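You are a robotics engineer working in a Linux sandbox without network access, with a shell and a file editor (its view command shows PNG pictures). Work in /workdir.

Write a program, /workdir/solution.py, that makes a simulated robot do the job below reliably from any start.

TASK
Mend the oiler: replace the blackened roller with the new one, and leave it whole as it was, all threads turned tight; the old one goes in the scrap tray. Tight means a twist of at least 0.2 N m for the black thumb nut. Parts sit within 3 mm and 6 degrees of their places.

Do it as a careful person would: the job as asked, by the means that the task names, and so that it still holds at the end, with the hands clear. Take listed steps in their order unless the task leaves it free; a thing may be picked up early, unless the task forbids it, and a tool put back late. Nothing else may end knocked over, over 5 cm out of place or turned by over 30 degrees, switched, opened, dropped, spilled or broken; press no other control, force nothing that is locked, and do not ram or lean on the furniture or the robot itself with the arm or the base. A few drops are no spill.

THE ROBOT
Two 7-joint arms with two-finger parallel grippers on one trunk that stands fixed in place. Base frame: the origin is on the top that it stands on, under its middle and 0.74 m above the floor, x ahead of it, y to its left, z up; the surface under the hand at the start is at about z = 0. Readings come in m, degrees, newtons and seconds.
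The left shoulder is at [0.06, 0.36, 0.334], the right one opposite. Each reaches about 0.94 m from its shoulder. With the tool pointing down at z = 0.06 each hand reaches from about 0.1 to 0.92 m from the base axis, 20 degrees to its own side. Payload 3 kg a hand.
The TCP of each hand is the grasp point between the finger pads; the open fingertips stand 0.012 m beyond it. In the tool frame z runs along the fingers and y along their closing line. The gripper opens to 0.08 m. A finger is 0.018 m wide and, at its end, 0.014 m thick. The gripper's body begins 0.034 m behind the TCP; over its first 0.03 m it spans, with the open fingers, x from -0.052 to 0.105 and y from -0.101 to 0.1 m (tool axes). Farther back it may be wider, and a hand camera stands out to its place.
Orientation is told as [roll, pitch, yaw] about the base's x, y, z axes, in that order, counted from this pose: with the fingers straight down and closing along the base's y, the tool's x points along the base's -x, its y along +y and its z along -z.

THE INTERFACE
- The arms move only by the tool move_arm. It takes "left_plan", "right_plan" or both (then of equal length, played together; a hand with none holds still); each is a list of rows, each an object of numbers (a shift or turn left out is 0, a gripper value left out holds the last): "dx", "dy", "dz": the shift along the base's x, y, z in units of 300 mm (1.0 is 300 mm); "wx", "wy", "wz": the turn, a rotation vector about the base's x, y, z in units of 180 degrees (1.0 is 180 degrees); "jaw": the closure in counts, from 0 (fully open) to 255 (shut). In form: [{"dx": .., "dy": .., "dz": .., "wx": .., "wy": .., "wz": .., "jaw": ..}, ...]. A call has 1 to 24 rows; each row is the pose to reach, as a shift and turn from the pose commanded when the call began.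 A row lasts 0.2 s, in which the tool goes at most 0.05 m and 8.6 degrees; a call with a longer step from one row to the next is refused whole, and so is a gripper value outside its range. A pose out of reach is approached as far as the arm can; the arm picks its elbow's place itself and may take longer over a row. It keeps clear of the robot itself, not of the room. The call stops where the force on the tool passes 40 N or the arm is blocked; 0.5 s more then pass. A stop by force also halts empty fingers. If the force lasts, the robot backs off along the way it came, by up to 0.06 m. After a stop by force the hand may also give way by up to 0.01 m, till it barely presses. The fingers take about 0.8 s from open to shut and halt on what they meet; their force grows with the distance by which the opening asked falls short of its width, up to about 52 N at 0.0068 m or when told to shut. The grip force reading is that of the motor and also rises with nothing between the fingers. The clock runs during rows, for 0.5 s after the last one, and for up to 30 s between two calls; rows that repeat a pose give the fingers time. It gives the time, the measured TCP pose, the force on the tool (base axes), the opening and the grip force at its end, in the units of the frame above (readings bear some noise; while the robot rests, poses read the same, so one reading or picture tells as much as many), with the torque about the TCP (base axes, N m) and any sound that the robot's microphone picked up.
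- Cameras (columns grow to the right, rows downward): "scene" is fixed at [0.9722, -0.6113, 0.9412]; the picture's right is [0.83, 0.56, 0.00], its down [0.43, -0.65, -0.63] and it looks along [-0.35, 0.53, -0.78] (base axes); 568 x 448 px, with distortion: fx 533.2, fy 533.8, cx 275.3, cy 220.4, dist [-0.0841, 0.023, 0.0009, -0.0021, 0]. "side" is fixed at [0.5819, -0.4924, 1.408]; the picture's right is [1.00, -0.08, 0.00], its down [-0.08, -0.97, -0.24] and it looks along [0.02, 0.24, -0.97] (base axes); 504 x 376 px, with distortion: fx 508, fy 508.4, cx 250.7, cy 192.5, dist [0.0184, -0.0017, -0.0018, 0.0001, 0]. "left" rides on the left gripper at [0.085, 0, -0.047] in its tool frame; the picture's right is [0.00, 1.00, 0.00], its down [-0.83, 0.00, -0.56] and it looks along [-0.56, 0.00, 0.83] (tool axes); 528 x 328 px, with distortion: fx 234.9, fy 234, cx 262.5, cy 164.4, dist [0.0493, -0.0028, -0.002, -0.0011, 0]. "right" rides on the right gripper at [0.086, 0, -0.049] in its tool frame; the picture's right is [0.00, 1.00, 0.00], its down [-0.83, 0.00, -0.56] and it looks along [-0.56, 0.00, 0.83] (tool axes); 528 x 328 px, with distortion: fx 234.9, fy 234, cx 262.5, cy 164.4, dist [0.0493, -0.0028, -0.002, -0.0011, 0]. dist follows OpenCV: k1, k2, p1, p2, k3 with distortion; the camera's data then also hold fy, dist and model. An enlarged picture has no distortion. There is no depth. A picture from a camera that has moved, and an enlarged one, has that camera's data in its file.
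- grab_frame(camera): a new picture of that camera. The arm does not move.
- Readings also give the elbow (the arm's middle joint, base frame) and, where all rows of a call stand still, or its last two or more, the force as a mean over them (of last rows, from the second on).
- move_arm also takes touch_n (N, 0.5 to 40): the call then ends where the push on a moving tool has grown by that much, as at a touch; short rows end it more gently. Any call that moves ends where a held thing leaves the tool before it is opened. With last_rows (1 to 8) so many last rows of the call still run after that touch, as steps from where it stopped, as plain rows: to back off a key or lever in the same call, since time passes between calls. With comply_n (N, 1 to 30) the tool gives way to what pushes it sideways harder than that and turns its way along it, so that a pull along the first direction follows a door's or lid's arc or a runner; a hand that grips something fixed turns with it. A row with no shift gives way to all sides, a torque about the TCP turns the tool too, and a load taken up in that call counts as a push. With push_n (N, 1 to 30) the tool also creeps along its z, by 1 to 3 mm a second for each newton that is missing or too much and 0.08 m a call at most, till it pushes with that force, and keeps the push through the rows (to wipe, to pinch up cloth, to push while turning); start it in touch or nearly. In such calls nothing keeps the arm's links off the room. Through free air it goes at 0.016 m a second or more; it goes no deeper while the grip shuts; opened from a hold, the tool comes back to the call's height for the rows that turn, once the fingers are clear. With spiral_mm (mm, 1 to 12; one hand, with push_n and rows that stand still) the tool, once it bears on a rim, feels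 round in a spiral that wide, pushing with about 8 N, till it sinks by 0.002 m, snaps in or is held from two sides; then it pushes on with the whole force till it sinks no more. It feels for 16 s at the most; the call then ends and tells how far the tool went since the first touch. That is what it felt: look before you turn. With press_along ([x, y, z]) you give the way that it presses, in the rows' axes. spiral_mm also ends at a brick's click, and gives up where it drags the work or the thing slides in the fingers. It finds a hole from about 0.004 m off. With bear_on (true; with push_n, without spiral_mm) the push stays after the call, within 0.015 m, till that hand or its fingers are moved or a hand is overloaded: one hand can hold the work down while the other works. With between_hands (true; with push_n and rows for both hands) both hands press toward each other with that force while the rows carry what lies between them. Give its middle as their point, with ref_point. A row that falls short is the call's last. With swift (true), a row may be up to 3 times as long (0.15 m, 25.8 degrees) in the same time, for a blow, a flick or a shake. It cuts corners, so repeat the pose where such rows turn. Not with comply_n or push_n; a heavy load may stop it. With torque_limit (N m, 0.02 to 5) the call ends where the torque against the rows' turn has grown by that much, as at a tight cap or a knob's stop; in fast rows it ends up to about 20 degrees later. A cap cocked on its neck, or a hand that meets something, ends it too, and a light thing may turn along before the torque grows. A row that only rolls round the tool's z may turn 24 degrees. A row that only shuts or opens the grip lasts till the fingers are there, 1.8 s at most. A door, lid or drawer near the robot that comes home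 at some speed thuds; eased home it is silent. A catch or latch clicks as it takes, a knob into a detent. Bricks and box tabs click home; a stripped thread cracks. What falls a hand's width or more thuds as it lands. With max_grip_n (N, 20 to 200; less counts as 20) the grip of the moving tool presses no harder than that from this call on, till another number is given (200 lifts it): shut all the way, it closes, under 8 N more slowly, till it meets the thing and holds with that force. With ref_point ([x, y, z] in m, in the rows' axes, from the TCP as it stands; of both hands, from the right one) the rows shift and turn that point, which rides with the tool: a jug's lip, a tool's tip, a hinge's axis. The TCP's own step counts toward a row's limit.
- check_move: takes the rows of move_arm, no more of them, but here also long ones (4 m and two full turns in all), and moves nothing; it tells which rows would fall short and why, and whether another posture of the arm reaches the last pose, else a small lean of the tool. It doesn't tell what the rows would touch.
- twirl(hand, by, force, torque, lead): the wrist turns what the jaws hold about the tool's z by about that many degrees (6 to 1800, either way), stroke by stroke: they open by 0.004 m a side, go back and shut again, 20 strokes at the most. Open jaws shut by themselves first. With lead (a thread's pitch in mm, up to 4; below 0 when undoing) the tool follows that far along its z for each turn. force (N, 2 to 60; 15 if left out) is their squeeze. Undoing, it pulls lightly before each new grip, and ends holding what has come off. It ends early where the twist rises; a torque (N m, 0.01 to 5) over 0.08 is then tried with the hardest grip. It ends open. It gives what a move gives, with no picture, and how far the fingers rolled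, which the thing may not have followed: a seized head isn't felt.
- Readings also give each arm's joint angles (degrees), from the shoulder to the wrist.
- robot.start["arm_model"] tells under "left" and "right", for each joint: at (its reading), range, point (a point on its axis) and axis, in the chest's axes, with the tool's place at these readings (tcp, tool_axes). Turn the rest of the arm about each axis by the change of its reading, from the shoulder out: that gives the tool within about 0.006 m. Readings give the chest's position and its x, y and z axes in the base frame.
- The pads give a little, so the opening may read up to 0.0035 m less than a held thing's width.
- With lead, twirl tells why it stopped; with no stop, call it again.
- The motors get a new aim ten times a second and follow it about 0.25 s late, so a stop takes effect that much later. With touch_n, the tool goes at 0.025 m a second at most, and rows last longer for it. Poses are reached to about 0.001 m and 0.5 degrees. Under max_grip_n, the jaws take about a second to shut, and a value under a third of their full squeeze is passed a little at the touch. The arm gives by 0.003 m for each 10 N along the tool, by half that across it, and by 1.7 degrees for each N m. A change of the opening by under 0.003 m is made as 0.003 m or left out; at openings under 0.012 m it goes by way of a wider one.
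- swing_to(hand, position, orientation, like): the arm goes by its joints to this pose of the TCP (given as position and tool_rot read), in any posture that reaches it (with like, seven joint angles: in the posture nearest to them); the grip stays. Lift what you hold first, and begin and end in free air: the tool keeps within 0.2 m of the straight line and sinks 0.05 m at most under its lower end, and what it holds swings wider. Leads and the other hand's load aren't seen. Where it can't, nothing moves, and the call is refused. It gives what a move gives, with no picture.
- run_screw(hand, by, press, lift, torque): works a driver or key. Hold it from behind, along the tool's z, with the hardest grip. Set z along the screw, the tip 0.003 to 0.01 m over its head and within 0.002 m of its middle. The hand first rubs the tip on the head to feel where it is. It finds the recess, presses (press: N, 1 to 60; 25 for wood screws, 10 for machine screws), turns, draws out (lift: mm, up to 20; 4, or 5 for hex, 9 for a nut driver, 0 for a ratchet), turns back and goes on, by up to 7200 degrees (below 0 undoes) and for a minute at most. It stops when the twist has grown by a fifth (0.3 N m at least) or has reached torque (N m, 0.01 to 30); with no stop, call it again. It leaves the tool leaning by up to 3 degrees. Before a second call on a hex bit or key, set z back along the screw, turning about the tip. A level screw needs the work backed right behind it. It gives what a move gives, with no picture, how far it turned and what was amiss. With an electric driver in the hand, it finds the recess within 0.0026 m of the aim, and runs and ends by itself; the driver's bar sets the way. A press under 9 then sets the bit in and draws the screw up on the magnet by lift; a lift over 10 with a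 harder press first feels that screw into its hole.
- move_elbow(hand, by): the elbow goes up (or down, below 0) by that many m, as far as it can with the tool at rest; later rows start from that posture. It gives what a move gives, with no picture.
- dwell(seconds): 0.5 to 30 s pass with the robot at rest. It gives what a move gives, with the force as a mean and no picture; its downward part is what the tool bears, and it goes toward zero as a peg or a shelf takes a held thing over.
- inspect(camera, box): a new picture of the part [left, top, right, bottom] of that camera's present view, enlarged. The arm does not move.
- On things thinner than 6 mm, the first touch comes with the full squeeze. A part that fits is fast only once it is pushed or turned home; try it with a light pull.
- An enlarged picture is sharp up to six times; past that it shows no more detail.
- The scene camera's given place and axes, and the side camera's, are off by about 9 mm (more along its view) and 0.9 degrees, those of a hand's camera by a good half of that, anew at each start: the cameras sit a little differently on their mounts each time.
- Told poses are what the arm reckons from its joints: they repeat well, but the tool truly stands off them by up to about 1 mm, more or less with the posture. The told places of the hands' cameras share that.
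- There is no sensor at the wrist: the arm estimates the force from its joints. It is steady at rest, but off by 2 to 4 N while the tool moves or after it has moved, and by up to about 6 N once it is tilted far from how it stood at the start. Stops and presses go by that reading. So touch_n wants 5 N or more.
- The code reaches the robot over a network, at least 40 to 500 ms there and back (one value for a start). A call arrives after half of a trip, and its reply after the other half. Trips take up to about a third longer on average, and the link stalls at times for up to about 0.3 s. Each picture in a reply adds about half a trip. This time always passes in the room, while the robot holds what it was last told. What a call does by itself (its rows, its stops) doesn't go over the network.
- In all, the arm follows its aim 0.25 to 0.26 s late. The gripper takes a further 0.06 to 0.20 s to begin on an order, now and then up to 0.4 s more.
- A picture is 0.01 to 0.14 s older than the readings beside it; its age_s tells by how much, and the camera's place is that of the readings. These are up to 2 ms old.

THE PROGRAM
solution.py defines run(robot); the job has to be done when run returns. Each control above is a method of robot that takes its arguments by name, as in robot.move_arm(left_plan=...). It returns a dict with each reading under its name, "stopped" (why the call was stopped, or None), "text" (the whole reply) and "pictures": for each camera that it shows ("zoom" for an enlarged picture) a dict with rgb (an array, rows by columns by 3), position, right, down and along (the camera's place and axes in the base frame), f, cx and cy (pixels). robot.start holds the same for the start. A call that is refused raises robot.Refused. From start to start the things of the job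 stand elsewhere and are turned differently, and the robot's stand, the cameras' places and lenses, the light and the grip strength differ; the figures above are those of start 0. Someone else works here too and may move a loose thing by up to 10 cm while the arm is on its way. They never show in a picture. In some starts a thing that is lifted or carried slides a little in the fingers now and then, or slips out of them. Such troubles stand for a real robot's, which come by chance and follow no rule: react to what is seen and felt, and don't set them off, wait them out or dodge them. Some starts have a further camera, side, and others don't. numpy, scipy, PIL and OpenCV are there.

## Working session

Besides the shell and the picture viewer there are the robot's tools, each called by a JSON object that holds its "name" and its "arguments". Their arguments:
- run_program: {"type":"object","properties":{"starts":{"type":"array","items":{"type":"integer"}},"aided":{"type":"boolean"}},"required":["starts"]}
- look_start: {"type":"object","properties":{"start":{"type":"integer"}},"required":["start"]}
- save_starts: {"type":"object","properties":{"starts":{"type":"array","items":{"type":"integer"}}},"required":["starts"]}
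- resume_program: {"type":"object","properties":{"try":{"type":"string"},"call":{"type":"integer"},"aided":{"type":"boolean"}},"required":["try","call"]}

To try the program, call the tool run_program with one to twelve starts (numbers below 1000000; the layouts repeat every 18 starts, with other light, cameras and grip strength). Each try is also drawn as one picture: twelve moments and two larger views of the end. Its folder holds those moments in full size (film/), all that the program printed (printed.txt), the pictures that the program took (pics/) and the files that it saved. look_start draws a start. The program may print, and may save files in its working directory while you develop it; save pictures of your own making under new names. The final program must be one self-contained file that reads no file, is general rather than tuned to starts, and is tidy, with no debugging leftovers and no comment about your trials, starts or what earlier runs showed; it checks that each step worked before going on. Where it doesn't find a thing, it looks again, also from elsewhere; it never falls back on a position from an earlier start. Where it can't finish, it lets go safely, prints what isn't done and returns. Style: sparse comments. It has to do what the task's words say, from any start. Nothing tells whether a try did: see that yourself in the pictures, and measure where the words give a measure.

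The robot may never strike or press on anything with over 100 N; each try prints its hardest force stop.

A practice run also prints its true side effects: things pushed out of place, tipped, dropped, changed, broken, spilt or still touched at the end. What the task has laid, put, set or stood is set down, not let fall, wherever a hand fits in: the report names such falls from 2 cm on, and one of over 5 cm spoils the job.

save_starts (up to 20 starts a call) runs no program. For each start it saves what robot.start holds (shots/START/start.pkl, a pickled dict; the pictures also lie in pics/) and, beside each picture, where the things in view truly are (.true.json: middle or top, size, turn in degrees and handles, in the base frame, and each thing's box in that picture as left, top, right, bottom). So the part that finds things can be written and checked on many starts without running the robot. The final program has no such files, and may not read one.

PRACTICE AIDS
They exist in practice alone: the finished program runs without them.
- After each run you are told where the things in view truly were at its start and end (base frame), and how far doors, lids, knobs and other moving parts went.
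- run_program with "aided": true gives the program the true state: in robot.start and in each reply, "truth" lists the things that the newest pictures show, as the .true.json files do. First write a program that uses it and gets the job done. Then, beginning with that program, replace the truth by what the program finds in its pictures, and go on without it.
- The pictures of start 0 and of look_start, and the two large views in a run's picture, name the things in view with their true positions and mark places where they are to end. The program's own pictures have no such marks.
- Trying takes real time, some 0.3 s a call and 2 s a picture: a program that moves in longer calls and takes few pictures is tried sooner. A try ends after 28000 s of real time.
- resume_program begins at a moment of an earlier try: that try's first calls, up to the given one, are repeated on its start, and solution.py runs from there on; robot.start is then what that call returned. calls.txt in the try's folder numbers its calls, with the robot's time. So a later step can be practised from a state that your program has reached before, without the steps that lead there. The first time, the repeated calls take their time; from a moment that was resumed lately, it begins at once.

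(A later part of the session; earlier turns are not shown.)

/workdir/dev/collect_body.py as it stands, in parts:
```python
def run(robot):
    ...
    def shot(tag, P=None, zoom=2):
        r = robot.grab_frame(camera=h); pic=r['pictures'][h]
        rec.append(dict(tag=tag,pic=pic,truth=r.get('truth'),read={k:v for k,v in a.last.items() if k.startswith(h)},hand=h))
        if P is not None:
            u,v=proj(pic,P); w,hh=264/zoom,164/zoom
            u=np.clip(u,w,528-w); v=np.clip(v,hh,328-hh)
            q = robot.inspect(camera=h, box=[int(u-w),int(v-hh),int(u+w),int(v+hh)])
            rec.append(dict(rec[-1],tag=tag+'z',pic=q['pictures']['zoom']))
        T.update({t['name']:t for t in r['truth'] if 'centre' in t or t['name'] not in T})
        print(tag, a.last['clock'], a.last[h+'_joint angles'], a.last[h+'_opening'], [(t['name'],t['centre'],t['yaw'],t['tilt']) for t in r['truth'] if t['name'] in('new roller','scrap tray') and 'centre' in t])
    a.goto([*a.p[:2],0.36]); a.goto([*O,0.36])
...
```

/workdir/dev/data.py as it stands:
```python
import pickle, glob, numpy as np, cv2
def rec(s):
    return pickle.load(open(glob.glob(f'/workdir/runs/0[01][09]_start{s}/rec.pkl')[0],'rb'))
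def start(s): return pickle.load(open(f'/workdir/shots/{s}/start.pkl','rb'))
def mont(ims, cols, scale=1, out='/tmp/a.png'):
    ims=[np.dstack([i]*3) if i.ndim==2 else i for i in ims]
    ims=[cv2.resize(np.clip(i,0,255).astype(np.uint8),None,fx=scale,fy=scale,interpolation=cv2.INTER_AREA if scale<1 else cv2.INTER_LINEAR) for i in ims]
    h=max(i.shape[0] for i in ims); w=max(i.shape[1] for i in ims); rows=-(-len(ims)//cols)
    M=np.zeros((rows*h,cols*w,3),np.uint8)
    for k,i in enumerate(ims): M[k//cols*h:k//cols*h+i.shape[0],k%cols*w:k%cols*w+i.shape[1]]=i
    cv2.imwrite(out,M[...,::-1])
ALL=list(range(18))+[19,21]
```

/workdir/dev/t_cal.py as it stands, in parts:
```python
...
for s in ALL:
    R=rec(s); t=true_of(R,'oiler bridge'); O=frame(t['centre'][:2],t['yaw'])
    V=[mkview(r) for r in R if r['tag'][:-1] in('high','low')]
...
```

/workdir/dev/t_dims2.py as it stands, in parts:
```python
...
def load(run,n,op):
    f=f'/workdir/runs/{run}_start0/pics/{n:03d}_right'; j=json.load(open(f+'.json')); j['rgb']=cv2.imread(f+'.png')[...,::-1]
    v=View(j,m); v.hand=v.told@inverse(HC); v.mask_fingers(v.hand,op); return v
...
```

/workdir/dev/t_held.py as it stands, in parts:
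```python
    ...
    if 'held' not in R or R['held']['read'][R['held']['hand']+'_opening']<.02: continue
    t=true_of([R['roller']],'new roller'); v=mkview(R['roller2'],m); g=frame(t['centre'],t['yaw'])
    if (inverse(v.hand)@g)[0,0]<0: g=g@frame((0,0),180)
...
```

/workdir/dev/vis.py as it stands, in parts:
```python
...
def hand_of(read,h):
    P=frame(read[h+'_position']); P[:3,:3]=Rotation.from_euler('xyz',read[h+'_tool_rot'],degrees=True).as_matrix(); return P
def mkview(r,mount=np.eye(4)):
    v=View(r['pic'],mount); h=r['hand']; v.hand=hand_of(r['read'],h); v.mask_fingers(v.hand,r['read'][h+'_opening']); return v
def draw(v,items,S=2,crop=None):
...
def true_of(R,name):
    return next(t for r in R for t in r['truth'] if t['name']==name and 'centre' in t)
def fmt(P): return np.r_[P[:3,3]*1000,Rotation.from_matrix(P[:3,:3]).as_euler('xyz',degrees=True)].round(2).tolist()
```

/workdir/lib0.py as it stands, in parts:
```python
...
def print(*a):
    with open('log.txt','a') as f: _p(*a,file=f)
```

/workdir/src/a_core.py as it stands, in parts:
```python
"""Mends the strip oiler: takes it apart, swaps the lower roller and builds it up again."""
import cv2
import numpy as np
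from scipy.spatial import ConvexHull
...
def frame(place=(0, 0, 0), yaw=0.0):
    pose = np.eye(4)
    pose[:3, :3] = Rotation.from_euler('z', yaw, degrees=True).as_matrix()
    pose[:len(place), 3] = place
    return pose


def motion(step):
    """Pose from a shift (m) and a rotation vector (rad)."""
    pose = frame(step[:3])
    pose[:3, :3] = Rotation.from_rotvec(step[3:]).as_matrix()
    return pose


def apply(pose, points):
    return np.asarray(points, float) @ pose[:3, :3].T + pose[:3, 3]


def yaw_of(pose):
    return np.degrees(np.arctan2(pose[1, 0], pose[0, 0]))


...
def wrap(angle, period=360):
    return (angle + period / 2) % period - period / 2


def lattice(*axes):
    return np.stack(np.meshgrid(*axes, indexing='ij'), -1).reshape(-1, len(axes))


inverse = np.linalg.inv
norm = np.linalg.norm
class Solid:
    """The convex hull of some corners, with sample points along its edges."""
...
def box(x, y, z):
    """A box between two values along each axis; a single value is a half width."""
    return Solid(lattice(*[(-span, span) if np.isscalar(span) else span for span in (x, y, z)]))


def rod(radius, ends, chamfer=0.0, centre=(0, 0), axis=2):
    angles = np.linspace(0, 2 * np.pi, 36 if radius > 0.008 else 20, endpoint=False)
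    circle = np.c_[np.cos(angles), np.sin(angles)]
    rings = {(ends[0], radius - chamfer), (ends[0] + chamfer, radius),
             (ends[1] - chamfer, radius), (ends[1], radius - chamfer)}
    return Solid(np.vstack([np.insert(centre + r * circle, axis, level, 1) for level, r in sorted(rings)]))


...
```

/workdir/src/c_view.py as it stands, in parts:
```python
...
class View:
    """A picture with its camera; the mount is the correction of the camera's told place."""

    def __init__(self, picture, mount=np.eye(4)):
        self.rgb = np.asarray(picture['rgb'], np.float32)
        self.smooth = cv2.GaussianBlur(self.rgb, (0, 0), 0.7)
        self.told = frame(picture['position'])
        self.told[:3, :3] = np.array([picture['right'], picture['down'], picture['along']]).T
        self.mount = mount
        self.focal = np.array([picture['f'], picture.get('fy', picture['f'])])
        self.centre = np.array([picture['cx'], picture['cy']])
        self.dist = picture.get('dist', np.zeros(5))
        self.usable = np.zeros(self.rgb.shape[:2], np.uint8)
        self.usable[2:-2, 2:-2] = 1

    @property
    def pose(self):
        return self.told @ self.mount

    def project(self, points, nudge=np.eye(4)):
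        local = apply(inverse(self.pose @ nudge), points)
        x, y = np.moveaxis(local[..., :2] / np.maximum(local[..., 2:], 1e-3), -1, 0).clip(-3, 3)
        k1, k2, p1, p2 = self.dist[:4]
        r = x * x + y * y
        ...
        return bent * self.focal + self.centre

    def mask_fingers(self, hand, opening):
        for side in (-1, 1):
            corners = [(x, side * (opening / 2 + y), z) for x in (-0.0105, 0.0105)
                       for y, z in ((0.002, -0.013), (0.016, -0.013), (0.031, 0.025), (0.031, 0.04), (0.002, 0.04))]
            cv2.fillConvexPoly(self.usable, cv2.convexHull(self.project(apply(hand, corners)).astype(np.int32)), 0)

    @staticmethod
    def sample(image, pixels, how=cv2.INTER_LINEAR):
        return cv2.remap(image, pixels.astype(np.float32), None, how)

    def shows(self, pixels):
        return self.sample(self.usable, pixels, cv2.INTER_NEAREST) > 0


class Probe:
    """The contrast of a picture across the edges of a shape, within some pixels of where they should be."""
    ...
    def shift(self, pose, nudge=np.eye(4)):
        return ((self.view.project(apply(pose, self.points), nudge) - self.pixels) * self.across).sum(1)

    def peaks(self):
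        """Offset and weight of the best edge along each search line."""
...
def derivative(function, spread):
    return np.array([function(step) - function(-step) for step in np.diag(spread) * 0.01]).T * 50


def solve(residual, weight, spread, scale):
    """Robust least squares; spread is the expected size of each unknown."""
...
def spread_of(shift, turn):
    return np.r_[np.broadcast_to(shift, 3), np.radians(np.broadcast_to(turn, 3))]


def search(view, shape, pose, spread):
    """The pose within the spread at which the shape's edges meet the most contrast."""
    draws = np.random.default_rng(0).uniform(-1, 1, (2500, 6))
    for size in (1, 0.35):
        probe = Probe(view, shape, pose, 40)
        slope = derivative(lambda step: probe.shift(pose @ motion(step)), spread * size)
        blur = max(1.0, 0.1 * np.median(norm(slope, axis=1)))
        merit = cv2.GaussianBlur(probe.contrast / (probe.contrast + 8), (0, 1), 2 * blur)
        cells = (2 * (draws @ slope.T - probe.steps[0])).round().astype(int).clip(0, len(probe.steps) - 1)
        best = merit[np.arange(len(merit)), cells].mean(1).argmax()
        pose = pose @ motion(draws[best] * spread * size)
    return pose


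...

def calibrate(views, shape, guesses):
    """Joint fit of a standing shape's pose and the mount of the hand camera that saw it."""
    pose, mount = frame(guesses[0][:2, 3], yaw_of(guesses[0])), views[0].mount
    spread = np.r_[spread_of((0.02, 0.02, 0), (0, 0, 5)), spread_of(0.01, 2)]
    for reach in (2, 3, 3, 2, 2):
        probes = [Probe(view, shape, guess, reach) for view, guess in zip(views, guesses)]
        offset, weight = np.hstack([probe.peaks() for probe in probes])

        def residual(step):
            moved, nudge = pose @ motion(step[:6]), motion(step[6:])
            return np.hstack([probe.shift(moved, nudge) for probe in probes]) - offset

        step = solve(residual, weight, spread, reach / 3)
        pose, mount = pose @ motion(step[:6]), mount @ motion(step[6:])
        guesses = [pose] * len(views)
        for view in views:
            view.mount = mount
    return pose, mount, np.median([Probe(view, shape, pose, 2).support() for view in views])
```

```bash
cd /workdir; cat > src/b_parts.py <<'E'


# ---------------------------------------------------------------- the things of the job

@dataclass(eq=False)
class Part:
    """A loose thing; its origin is the middle of its underside, with x along its length."""
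    name: str
    shape: list
    colour: tuple           # least and most log(R/G), log(B/G) and log(G), counted from the table's
    patch: tuple            # half length, half width and height of the coloured area seen from above
    width: float = 0.0      # between the fingers
    grasp: float = 0.0      # height of the TCP over the origin
    pose: np.ndarray = None
    seat: np.ndarray = None


WOOD = ((-0.055, -0.12, -1.3), (0.055, 0.1, 0.8))
WHITE = ((-0.24, 0.05, -0.15), (0.0, 0.36, 2.0))
YELLOW = ((0.0, -2.0, -1.3), (0.45, -0.35, 2.0))
RED = ((0.4, -0.5, -2.2), (1.6, 0.6, 1.0))
BLUE = ((-1.3, 0.48, -2.0), (-0.3, 1.5, 1.0))
STEEL = ((-0.3, 0.1, -0.9), (-0.04, 0.45, 2.0))
BLACK = ((-0.36, 0.14, -3.0), (-0.06, 0.6, 0.1))
SOOT = ((-0.2, -0.05, -3.0), (0.12, 0.4, -0.5))

STUDS = np.array([[-0.057, -0.018], [0.057, 0.018]])
STUD_TOP, POST_TOP, BASE_TOP, TRAY_FLOOR = 0.118, 0.092, 0.0095, 0.004
BASE = [box(0.1, 0.036, (0, BASE_TOP))]
POSTS = [box((x, x + 0.013), (y, y + 0.0225), (BASE_TOP, POST_TOP))
         for x in (-0.0635, 0.0505) for y in (-0.028, 0.0055)]
FRAME = BASE + POSTS + [rod(0.003, (POST_TOP, STUD_TOP), centre=stud) for stud in STUDS]
ROLLER = [rod(radius, ends, 0.001, (0, 0.015), axis=0)
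          for radius, ends in ((0.015, (-0.048, 0.048)), (0.005, (0.0475, 0.072)), (0.005, (-0.072, -0.0475)))]
WICK = [box(0.0478, 0.0118, (0.005, 0.0148)), box(0.046, 0.01, (0, 0.005)),
        box((0.0478, 0.0658), 0.005, (0.005, 0.0148)), box((-0.0658, -0.0478), 0.005, (0.005, 0.0148))]
TRAY = [box(0.1, 0.055, (0, 0.03))]


def bridge_shape(z=0.0):
    return [box(0.07, 0.028, (z, z + 0.008)), rod(0.012, (z + 0.013, z + 0.042), 0.001),
            rod(0.014, (z + 0.042, z + 0.046), 0.001)]


def nut_shape(z=0.0, centre=(0, 0)):
    return [rod(0.012, (z + 0.004, z + 0.014), centre=centre)]


BRIDGE = bridge_shape() + [rod(0.0034, (0.0078, 0.008), centre=stud) for stud in STUDS]
NUT = nut_shape() + [rod(0.0033, (0.0138, 0.014))]
WHOLE = BASE + POSTS + bridge_shape(POST_TOP) + nut_shape(0.1, STUDS[0]) + nut_shape(0.1, STUDS[1])
E
python - <<'E'
s=open('src/a_core.py').read()
s=s.replace('import cv2\n','from dataclasses import dataclass\n\nimport cv2\n',1)
open('src/a_core.py','w').write(s)
s=open('src/c_view.py').read()
i=s.index('def search'); j=s.index('def calibrate')
s=s[:i]+'''def search(view, shape, pose, spread, count):
    """Distinct poses within the spread at which the shape's edges meet the most contrast."""
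    draws = np.random.default_rng(0).uniform(-1, 1, (2500, 6))
    probe = Probe(view, shape, pose, 40)
    slope = derivative(lambda step: probe.shift(pose @ motion(step)), spread)
    blur = max(1.0, 0.08 * np.median(norm(slope, axis=1)))
    merit = cv2.GaussianBlur(probe.contrast / (probe.contrast + 8), (0, 1), 2 * blur)
    shifts = draws @ slope.T
    cells = (2 * (shifts - probe.steps[0])).round().astype(int).clip(0, len(probe.steps) - 1)
    merit = merit[np.arange(len(merit)), cells].mean(1)
    for _ in range(count):
        best = merit.argmax()
        merit[np.abs(shifts - shifts[best]).mean(1) < 1.5 * blur] = 0
        yield pose @ motion(draws[best] * spread)


def refine(view, shape, pose, spread):
    pose = next(search(view, shape, pose, spread * 0.3, 1))
    for reach in (4, 2.5, 2):
        probe = Probe(view, shape, pose, reach)
        offset, weight = probe.peaks()
        pose = pose @ motion(solve(lambda step: probe.shift(pose @ motion(step)) - offset, weight, spread, reach / 4))
    return pose, Probe(view, shape, pose, 2).support()


def fit(view, shape, guess, spread, tries=3):
    """The pose of a shape near a guess, and the share of its edges that the picture bears out."""
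    starts = [guess, *search(view, shape, guess, spread, tries)]
    return max((refine(view, shape, start, spread) for start in starts), key=lambda result: result[1])


def patches(view, colour, patch, level, centre, radius, count):
    """Places near the centre where a patch of that colour and size stands out, each with its score."""
    cell = max(0.002, radius / 160)
    steps = np.arange(-radius, radius, cell)
    points = lattice(centre[0] + steps, centre[1] + steps, [level + patch[2]]).reshape(len(steps), -1, 3)
    pixels = view.project(points)
    match = (2 * view.sample(view.coloured(colour), pixels) - 1) * view.shows(pixels)
    size = int((np.hypot(*patch[:2]) + 0.016) / cell)
    around = lattice(*[np.arange(-size, size + 1) * cell] * 2, [0]).reshape(2 * size + 1, -1, 3)
    yaws = np.arange(0, 180, 7.5) if patch[0] > patch[1] else [0]
    scores = []
    for yaw in yaws:
        beyond = (np.abs(apply(frame(yaw=-yaw), around)[..., :2]) - patch[:2]).max(2)
        inside, ring = beyond < 0, (beyond > 0.004) & (beyond < 0.014)
        scores.append(cv2.filter2D(match, -1, inside / inside.sum() - ring / ring.sum(), borderType=0) / 2)
    best, turn = np.max(scores, 0), np.argmax(scores, 0)
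    for _ in range(count):
        at = np.unravel_index(best.argmax(), best.shape)
        if best[at] < 0.3:
            return
        yield frame((*points[at][:2], level), yaws[turn[at]]), best[at]
        best[norm(points - points[at], axis=2) < 1.5 * patch[0]] = 0


def find(view, part, level, centre, radius):
    """Sightings of a part that rests at that level, as (pose, quality)."""
    for guess, score in patches(view, part.colour, part.patch, level, centre, radius, 3):
        spread = spread_of((0.008, 0.008, 0.001), (0, 0, 8 * (part.patch[0] > part.patch[1])))
        pose, support = fit(view, part.shape, guess, spread, 2)
        yield pose, np.sqrt(support * score)


'''+s[j:]
s=s.replace('''    def __init__(self, picture, mount=np.eye(4)):''','''    def __init__(self, picture, mount=np.eye(4), wood=None):''')
s=s.replace('''        self.usable[2:-2, 2:-2] = 1
''','''        self.usable[2:-2, 2:-2] = 1
        red, green, blue = np.moveaxis(np.log(self.smooth + 4), 2, 0)
        self.tint = np.dstack([red - green, blue - green, green])
        warmth = red - blue
        self.wood = np.median(self.tint[(warmth > 0.17) & (warmth < 0.7)], 0) if wood is None else wood
''')
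i=s.index('    def mask_fingers'); j=s.index('    @staticmethod')
s=s[:i]+'''    def coloured(self, colour):
        tint = self.tint - self.wood
        return ((tint > colour[0]) & (tint < colour[1])).all(2).astype(np.float32)

    def without(self, shape, pose, margin=1):
        """This view with whatever the shape covers left out."""
        view = copy(self)
        view.usable = self.usable.copy()
        for solid in shape:
            outline = cv2.convexHull(self.project(apply(pose, solid.corners)).astype(np.int32))
            cv2.fillConvexPoly(view.usable, outline, 0)
            cv2.polylines(view.usable, [outline], True, 0, margin)
        return view

'''+s[j:]
open('src/c_view.py','w').write(s)
s=open('src/a_core.py').read()
s=s.replace('from dataclasses','from copy import copy\nfrom dataclasses',1)
open('src/a_core.py','w').write(s)
E
cat >> src/b_parts.py <<'E'


def fingers(opening):
    """The fingers in the hand's frame: origin at the TCP, z up, and x the way that its camera looks."""
    profile = ((0.002, -0.013), (0.016, -0.013), (0.031, 0.025), (0.031, 0.04), (0.002, 0.04))
    return [Solid([(x, side * (opening / 2 + y), z) for x in (-0.0105, 0.0105) for y, z in profile])
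            for side in (-1, 1)]
E
cat > src/d_table.py <<'E'


class Table:
    """A map of how high the things on the table may stand; what has not been seen counts as cluttered."""
    CELL, CLUTTER, TALL = 0.0025, 0.033, 0.3

    def __init__(self, centre):
        steps = np.arange(-0.55, 0.55, self.CELL)
        self.points = lattice(centre[0] + steps, centre[1] + steps, [0]).reshape(len(steps), -1, 3)
        self.height = np.full(self.points.shape[:2], self.CLUTTER)

    def blobs(self, mask, area):
        _, labels, stats, _ = cv2.connectedComponentsWithStats(mask.astype(np.uint8))
        return mask & (stats[:, cv2.CC_STAT_AREA] * self.CELL ** 2 > area)[labels]

    def update(self, view):
        pixels = view.project(self.points)
        eye = view.pose[:3, 3]
        seen = view.shows(pixels) & (norm(self.points[..., :2] - eye[:2], axis=2) < 1.5 * eye[2])
        seen = cv2.erode(seen.astype(np.uint8), np.ones((3, 3))) > 0
        tint = cv2.GaussianBlur(view.sample(view.tint, pixels), (0, 0), 0.8) - view.wood
        edged = np.hypot(*np.gradient(tint[..., 2])) > 0.12
        cluttered = self.blobs(seen & (edged | ((tint < WOOD[0]) | (tint > WOOD[1])).any(2)), 1.5e-4)
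        bright = seen & cluttered & (tint[..., 2] > 0.38) & (tint[..., 0] < 0.02)
        tall = self.blobs(cv2.morphologyEx(bright.astype(np.uint8), cv2.MORPH_CLOSE, np.ones((5, 5))) > 0, 0.015)
        self.height[seen & ~cluttered] = 0
        self.height[cluttered] = np.maximum(self.height, np.where(tall, self.TALL, self.CLUTTER))[cluttered]

    def tops(self):
        return np.dstack([self.points[..., :2], self.height])[::2, ::2][self.height[::2, ::2] > 0]
E
cd dev; python - <<'E'
s=open('vis.py').read()
s=s.replace("def mkview(r,mount=np.eye(4)):","def mkview(r,mount=np.eye(4),wood=None):").replace("v=View(r['pic'],mount); h=r['hand']; v.hand=hand_of(r['read'],h); v.mask_fingers(v.hand,r['read'][h+'_opening']); return v","v=View(r['pic'],mount,wood); h=r['hand']; v.hand=hand_of(r['read'],h); return v.without(fingers(r['read'][h+'_opening']),v.hand)")
open('vis.py','w').write(s)
E
cat > t_find.py <<'E'
from vis import *
import time
M=pickle.load(open('cal.pkl','rb')); ims=[]
new=Part('new roller',ROLLER,WHITE,(.048,.015,.018)); tray=Part('scrap tray',TRAY,RED,(.1,.055,.02)); top=Part('oiler bridge',WHOLE,STEEL,(.07,.028,.1))
for s in ALL:
    R=rec(s); O,m=M[s]; H=[r for r in R if r['tag'][:-1]=='high']; w=np.median([mkview(r).wood for r in H],0)
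    V=[mkview(r,m,w).without(WHOLE+FRAME,O,5) for r in H]; t0=time.time(); out=[]
    for p in (new,tray):
        t=true_of(R,p.name); T=frame(t['centre'][:2],t['yaw']); res=[x for v in V for x in find(v,p,0,O[:2,3],.5)]
        good=[x for x in res if norm(x[0][:2,3]-T[:2,3])<.02]; bad=[x[1] for x in res if norm(x[0][:2,3]-T[:2,3])>=.02]
        b=max(good,key=lambda x:x[1]); e=inverse(T)@b[0]
        out+=[np.round(sorted(x[1] for x in good)[::-1][:2],2),'bad',round(max(bad+[0]),2),(e[:2,3]*1000).round(1),round(wrap(yaw_of(e),180),1),'|']
    q=[]
    for r in H:
        v=mkview(r); res=list(patches(v,STEEL,top.patch,0,O[:2,3],.12,3)); q.append([(round(float(x[1]),2),round(norm(x[0][:2,3]-O[:2,3])*1000)) for x in res][:1])
    print(s,*out,[x[0] if x else None for x in q],round(time.time()-t0,1))
    T=Table(O[:2,3])
    for v in V: T.update(v)
    im=np.zeros(T.height.shape+(3,)); 
    for v in V:
        px=v.project(T.points); ok=v.shows(px); im[ok]=v.sample(v.rgb,px)[ok]
    im[T.height>0]=im[T.height>0]*.6+[0,0,100]; im[T.height>.1]+=[100,-60,-100]; ims.append(im.transpose(1,0,2)[::-1])
mont(ims,5,.75)
E
python t_find.py
```

```text
0 [0.71 0.67] bad 0.72 [ 2.9 -1.7] -0.1 | [0.7  0.68] bad 0.47 [5.1 4. ] -0.1 | [(0.75, 4), (0.72, 4), (0.72, 4), (0.8, 4)] 3.3
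1 [0.91 0.89] bad 0.74 [-1.8  1. ] 0.1 | [0.77 0.66] bad 0.46 [7.6 3.6] 0.2 | [(0.72, 3), (0.69, 6), (0.76, 6), (0.82, 10)] 3.2
2 [0.88 0.82] bad 0.72 [0.6 0.5] -0.3 | [0.73 0.68] bad 0.46 [8.4 2.3] 0.1 | [(0.8, 6), (0.67, 2), (0.71, 6), (0.75, 4)] 3.3
3 [0.84 0.83] bad 0.67 [-0.4  0.7] 0.4 | [0.76 0.71] bad 0.4 [6.  2.3] -0.4 | [(0.72, 2), (0.69, 7), (0.73, 3), (0.82, 8)] 2.9
4 [0.81 0.77] bad 0.74 [0.3 0.3] -0.3 | [0.7  0.68] bad 0.43 [8. 2.] 0.0 | [(0.78, 2), (0.72, 10), (0.58, 3), (0.79, 7)] 3.3
5 [0.85 0.8 ] bad 0.73 [0.5 0.3] 0.3 | [0.72 0.68] bad 0.44 [8.1 2.9] 0.0 | [(0.79, 8), (0.7, 6), (0.73, 6), (0.76, 3)] 3.2
6 [0.86 0.78] bad 0.73 [0.9 1. ] -0.3 | [0.66 0.61] bad 0.46 [-0.9  0.6] 0.0 | [(0.59, 3), (0.73, 4), (0.75, 4), (0.59, 4)] 3.2
7 [0.84 0.82] bad 0.71 [-0.2  0.7] -0.1 | [0.68 0.68] bad 0.42 [9.3 1.5] 0.1 | [(0.66, 3), (0.7, 6), (0.73, 2), (0.77, 4)] 3.2
8 [0.83 0.81] bad 0.73 [ 1.7 -0.2] -0.3 | [0.71 0.69] bad 0.41 [8.6 2.5] 0.1 | [(0.6, 2), (0.7, 6), (0.72, 4), (0.63, 6)] 2.7
9 [0.88 0.86] bad 0.73 [-1.  0.] -0.3 | [0.71 0.7 ] bad 0.43 [9.9 2.9] 0.1 | [(0.8, 4), (0.63, 4), (0.67, 4), (0.78, 2)] 3.2
10 [0.83 0.67] bad 0.71 [-0.6 -0.3] 0.1 | [0.69 0.68] bad 0.44 [6.9 3.1] 0.1 | [(0.77, 9), (0.68, 7), (0.74, 8), (0.79, 7)] 3.6
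11 [0.79] bad 0.72 [ 0.7 -1.1] -0.7 | [0.73 0.67] bad 0.41 [8.3 2.5] 0.0 | [(0.8, 6), (0.68, 4), (0.76, 7), (0.78, 4)] 3.5Traceback (most recent call last):
  File "/workdir/dev/t_find.py", line 11, in <module>
    b=max(good,key=lambda x:x[1]); e=inverse(T)@b[0]
ValueError: max() iterable argument is empty
```

View /tmp/a.png

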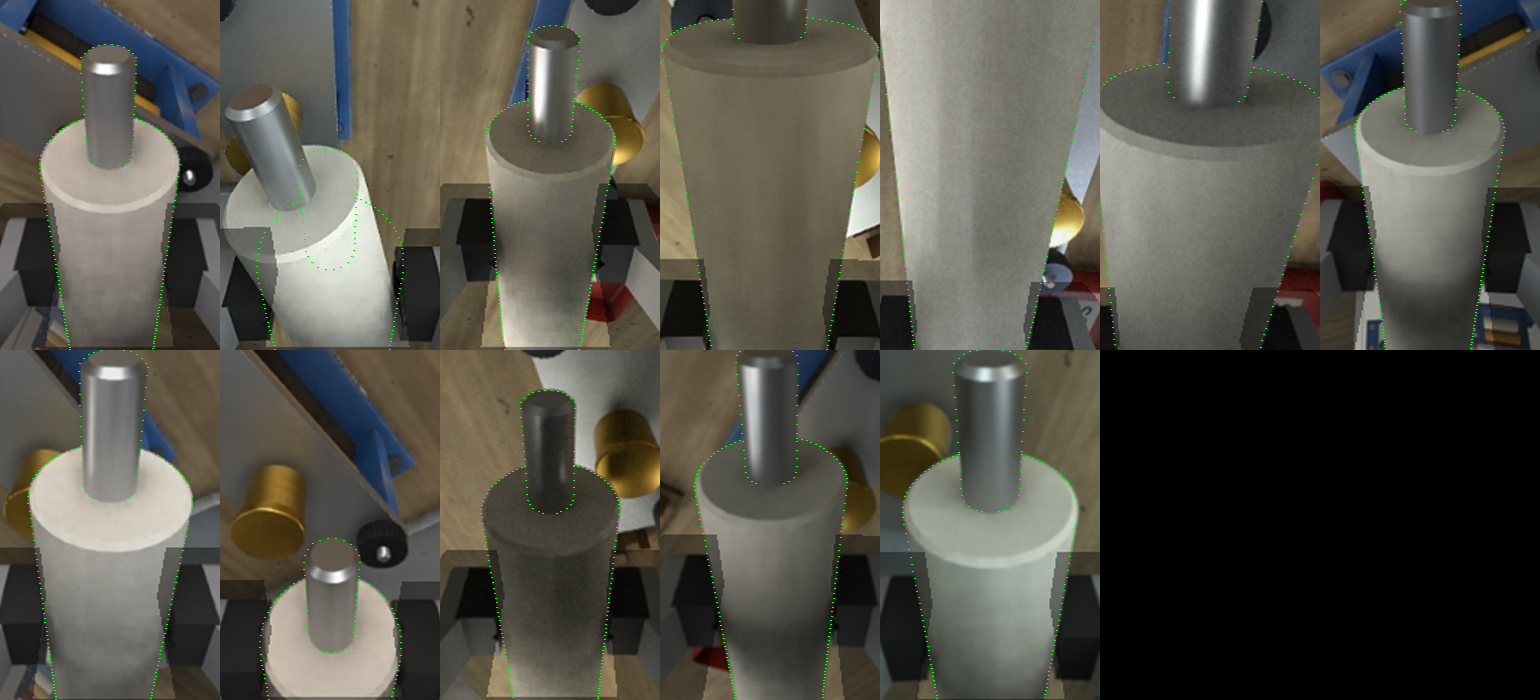

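```bash
cd /workdir/dev; cat > t_x.py <<'E'
from vis import *
M=pickle.load(open('cal.pkl','rb')); ims=[]
for s in (0,3,5,14):
    R={r['tag']:r for r in rec(s)}; O,m=M[s]; v=mkview(R['tray'],m); t=true_of(R.values(),'scrap tray')
    ims.append(draw(v,[(TRAY,frame(t['centre'][:2],t['yaw']))],2,(530,500)))
R={r['tag']:r for r in rec(12)}
ims+=[R[k]['pic']['rgb'] for k in('high0','high1')]
mont(ims,3)
E
python t_x.py
```

```text
(no output)
```

View /tmp/a.png

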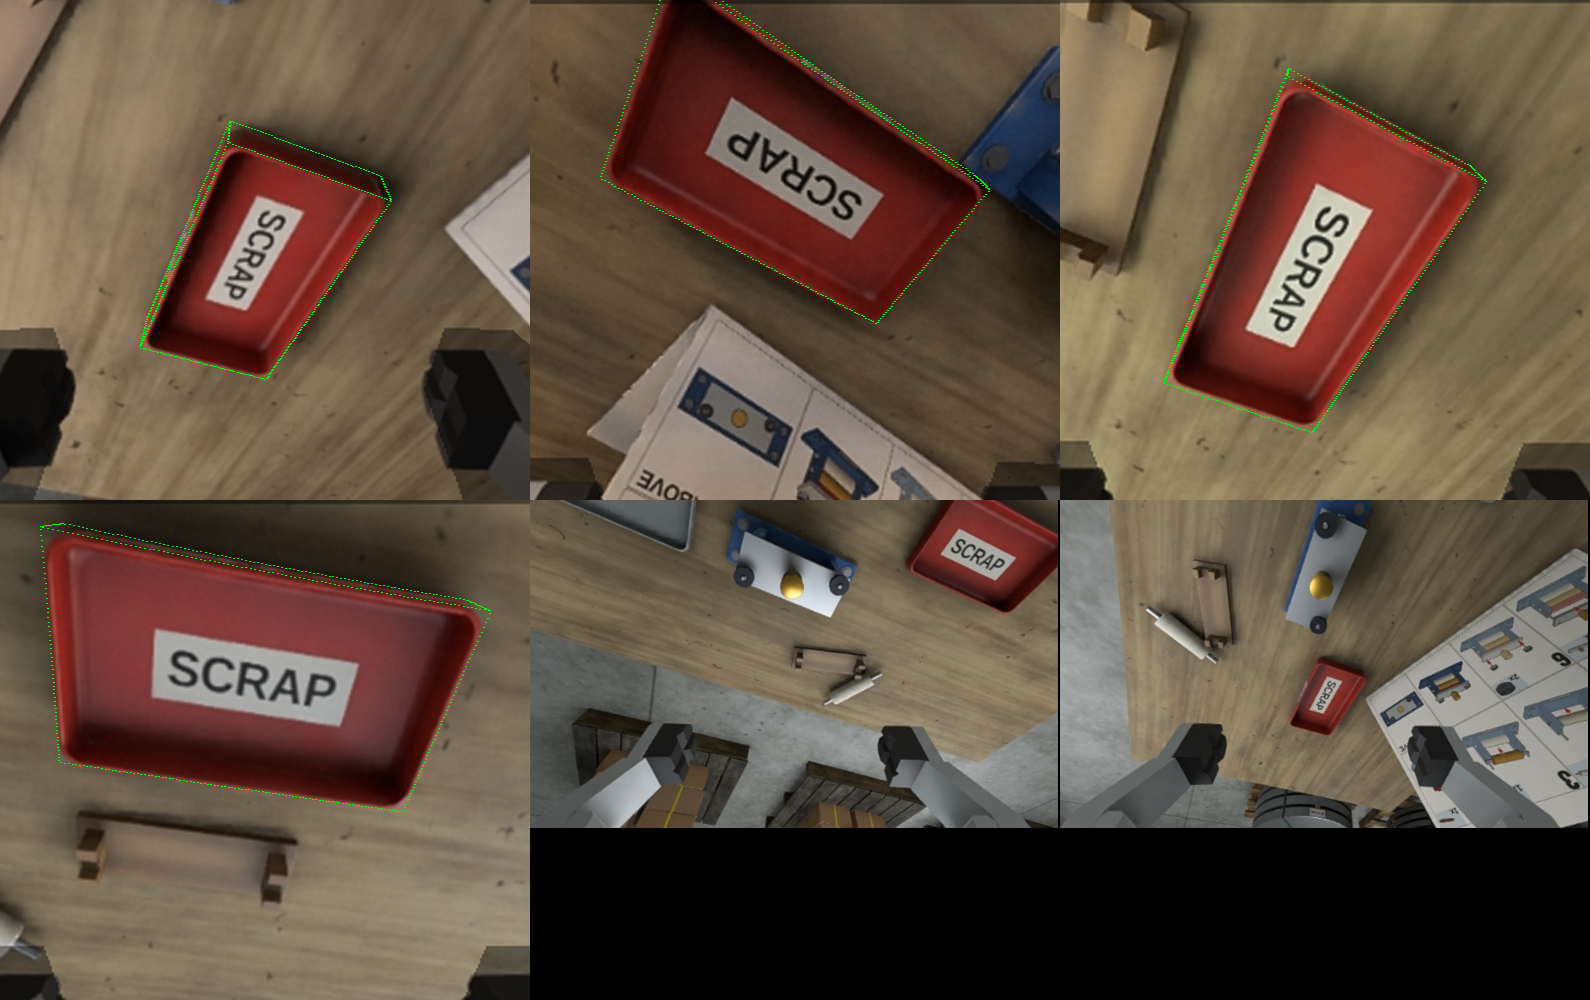

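```bash
cd /workdir/dev; cat > t_x.py <<'E'
from vis import *
M=pickle.load(open('cal.pkl','rb')); F=[]
for s in (0,2,3,5,7,9,14,15,16):
    R={r['tag']:r for r in rec(s)}; O,m=M[s]; v=mkview(R['tray'],m); t=true_of([R['tray']],'scrap tray'); F.append((v,frame(t['centre'][:2],t['yaw'])))
def sc(shape):
    tot=0
    for v,P in F:
        p=Probe(v,shape,P,2); c=p.contrast[:,len(p.steps)//2]; tot+=(c/(c+8)).mean()
    return tot/len(F)
for z,xs,ys in ((.029,np.arange(.094,.102,.001),np.arange(.049,.057,.001)),(.0045,np.arange(.046,.058,.001),np.arange(.014,.022,.001))):
    S=np.array([[sc([box(x,y,(z-.0002,z))]) for y in ys] for x in xs]); i,j=np.unravel_index(S.argmax(),S.shape); print(xs[i],ys[j],S.max())
R=rec(12); O,m=M[12]; H=[r for r in R if r['tag'][:-1]=='high']; w=np.median([mkview(r).wood for r in H],0)
print([(r['tag'],t['centre']) for r in R for t in r['truth'] if t['name']=='new roller' and 'centre' in t][::2])
for r in H[:2]:
    v=mkview(r,m,w); print([(fmt(p)[:2],round(float(q),2)) for p,q in patches(v,WHITE,(.048,.015,.018),0,O[:2,3],.5,5)])
    px=v.project([[.818,-.334,.025]])[0].astype(int); print(v.tint[px[1],px[0]]-w,w)
E
python t_x.py
```

```text
0.099 0.053000000000000005 0.7242481
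0.05500000000000001 0.017999999999999995 0.8188927
[('high0', [0.818, -0.334, 0.015]), ('high1', [0.818, -0.334, 0.015]), ('high2', [0.818, -0.334, 0.015]), ('high3', [0.818, -0.334, 0.015]), ('low3', [0.818, -0.334, 0.015]), ('low1', [0.818, -0.334, 0.015]), ('roller', [0.818, -0.334, 0.015]), ('roller2', [0.818, -0.334, 0.015]), ('held2', [0.603, -0.169, 0.187]), ('after', [0.817, -0.335, 0.015])]
[([856.1, -32.6], 0.89), ([559.22, -166.97], 0.65), ([646.72, -266.97], 0.63), ([659.22, -166.97], 0.63), ([399.85, -160.72], 0.56)]
[-0.11474228  0.19725299  0.64945126] [ 0.11621046 -0.25296283  4.5484495 ]
[([852.97, -35.72], 1.0), ([574.85, -135.72], 0.68), ([674.85, -135.72], 0.67), ([490.47, 189.28], 0.65), ([1037.35, 311.15], 0.61)]
[-0.11791849  0.1998384   0.70337963] [ 0.11621046 -0.25296283  4.5484495 ]
```

```bash
cd /workdir; python - <<'E'
s=open('src/c_view.py').read()
i=s.index('        self.tint = np.dstack'); j=s.index('    @property')
s=s[:i]+'''        tint = np.dstack([red - green, blue - green, green])
        self.wood = np.median(tint[(red - blue > 0.17) & (red - blue < 0.7)], 0) if wood is None else wood
        self.tint = tint - self.wood
        wooden = self.coloured(SHEEN)[..., None]
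        nearby = cv2.blur(np.dstack([self.tint * wooden, wooden]), (71, 71))
        self.tint -= nearby[..., :3] / (nearby[..., 3:] + 0.03)

'''+s[j:]
s=s.replace('''        tint = self.tint - self.wood
        return ((tint > colour[0]) & (tint < colour[1])).all(2).astype(np.float32)''','''        return ((self.tint > colour[0]) & (self.tint < colour[1])).all(2).astype(np.float32)''')
open('src/c_view.py','w').write(s)
s=open('src/d_table.py').read()
s=s.replace("(0, 0), 0.8) - view.wood","(0, 0), 0.8)")
open('src/d_table.py','w').write(s)
s=open('src/b_parts.py').read()
s=s.replace("WOOD = ((-0.055, -0.12, -1.3), (0.055, 0.1, 0.8))","SHEEN = ((-0.08, -0.16, -1.3), (0.08, 0.15, 0.8))\nWOOD = ((-0.055, -0.12, -1.3), (0.055, 0.09, 0.6))")
s=s.replace("WHITE = ((-0.24, 0.05, -0.15), (0.0, 0.36, 2.0))","WHITE = ((-0.24, 0.06, 0.0), (-0.02, 0.36, 2.0))")
s=s.replace("TRAY = [box(0.1, 0.055, (0, 0.03))]","TRAY = [box(0.055, 0.018, (TRAY_FLOOR, TRAY_FLOOR + 0.0002)), box(0.099, 0.0535, (0.0288, 0.029))]")
open('src/b_parts.py','w').write(s)
s=open('dev/t_find.py').read()
s=s.replace("for p in (new,tray):","for p in (tray,new):").replace("e=inverse(T)@b[0]\n","e=inverse(T)@b[0]\n        VV=V; V=[v.without(TRAY,b[0],3) for v in V] if p is tray else V; V0=VV if p is tray else V0\n").replace("for v in V: T.update(v)","V=V0\n    for v in V: T.update(v)").replace("[x[0] if x else None for x in q]","min(x[0] if x else (0,0) for x in q)")
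open('dev/t_find.py','w').write(s)
E
cd dev; python t_find.py
```

```text
0 [0.74 0.72] bad 0.44 [-0.   1.6] -0.2 | [0.89 0.88] bad 0.57 [ 0.4 -0.6] -0.4 | (0.73, 4) 3.7
1 [0.78 0.73] bad 0.46 [-2.   1.7] 0.2 | [0.92 0.9 ] bad 0.61 [-1.6  1. ] 0.1 | (0.71, 6) 3.2
2 [0.74 0.72] bad 0.47 [-0.6  1. ] -0.0 | [0.9  0.87] bad 0.65 [0.6 0.5] -0.3 | (0.72, 2) 3.9
3 [0.78 0.76] bad 0.4 [-0.7  1.1] -0.5 | [0.85 0.81] bad 0.64 [-0.4  0.7] 0.4 | (0.74, 7) 3.1
4 [0.7  0.69] bad 0.46 [-1.2 -0.1] -0.1 | [0.84 0.83] bad 0.57 [0.3 0.3] -0.3 | (0.58, 3) 3.8
5 [0.72 0.72] bad 0.45 [-0.5  1.5] 0.0 | [0.89 0.87] bad 0.59 [0.8 0.4] 0.2 | (0.73, 3) 4.0
6 [0.7  0.62] bad 0.49 [-0.2  0.8] 1.3 | [0.86 0.77] bad 0.57 [1. 1.] -0.3 | (0.6, 6) 3.9
7 [0.73 0.72] bad 0.4 [-0.   0.4] 0.0 | [0.83 0.82] bad 0.52 [-1.3  1.9] -0.3 | (0.68, 0) 3.8
8 [0.73 0.71] bad 0.43 [-0.3  1. ] -0.0 | [0.83 0.8 ] bad 0.62 [ 1.7 -0.2] -0.3 | (0.59, 6) 3.7
9 [0.75 0.72] bad 0.44 [-0.1  1.1] 0.1 | [0.88 0.87] bad 0.52 [-1.  0.] -0.3 | (0.65, 3) 3.7
10 [0.73 0.7 ] bad 0.39 [-0.1  1.4] -0.0 | [0.89 0.85] bad 0.61 [-0.7 -0.4] 0.0 | (0.74, 7) 3.5
11 [0.71 0.71] bad 0.42 [-0.9  1.9] 0.2 | [0.82 0.78] bad 0.53 [ 0.9 -1.2] -0.7 | (0.73, 4) 3.6
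12 [0.73 0.71] bad 0.45 [-0.8  0.7] -0.3 | [0.86 0.83] bad 0.63 [1.2 0.2] -0.5 | (0.74, 8) 3.3
13 [0.7  0.68] bad 0.43 [0.1 2.5] 0.2 | [0.86 0.81] bad 0.6 [1.6 0.3] -0.8 | (0.65, 4) 3.4
14 [0.76 0.73] bad 0.4 [-0.8  1.4] 0.3 | [0.87 0.84] bad 0.58 [-2.7 -0.5] -0.1 | (0.69, 8) 3.4
15 [0.75 0.75] bad 0.35 [-0.4 -3.2] 0.5 | [0.91 0.88] bad 0.6 [-0.6  2. ] -0.4 | (0.7, 0) 3.5
16 [0.74 0.7 ] bad 0.42 [-1.2  1.3] -0.0 | [0.87 0.86] bad 0.56 [ 0.  -0.6] -0.0 | (0.73, 7) 3.4
17 [0.71 0.71] bad 0.41 [0.2 0.7] 0.1 | [0.83 0.81] bad 0.55 [-0.9  2.5] 0.0 | (0.73, 10) 3.5
19 [0.68 0.63] bad 0.42 [-0.3  0.2] 1.7 | [0.87 0.87] bad 0.51 [-0.7  0.7] 0.1 | (0.72, 4) 3.3
21 [0.74 0.7 ] bad 0.41 [-2.1  2.9] -0.5 | [0.82 0.81] bad 0.54 [-1.  -0.3] 0.7 | (0.76, 16) 3.2
```

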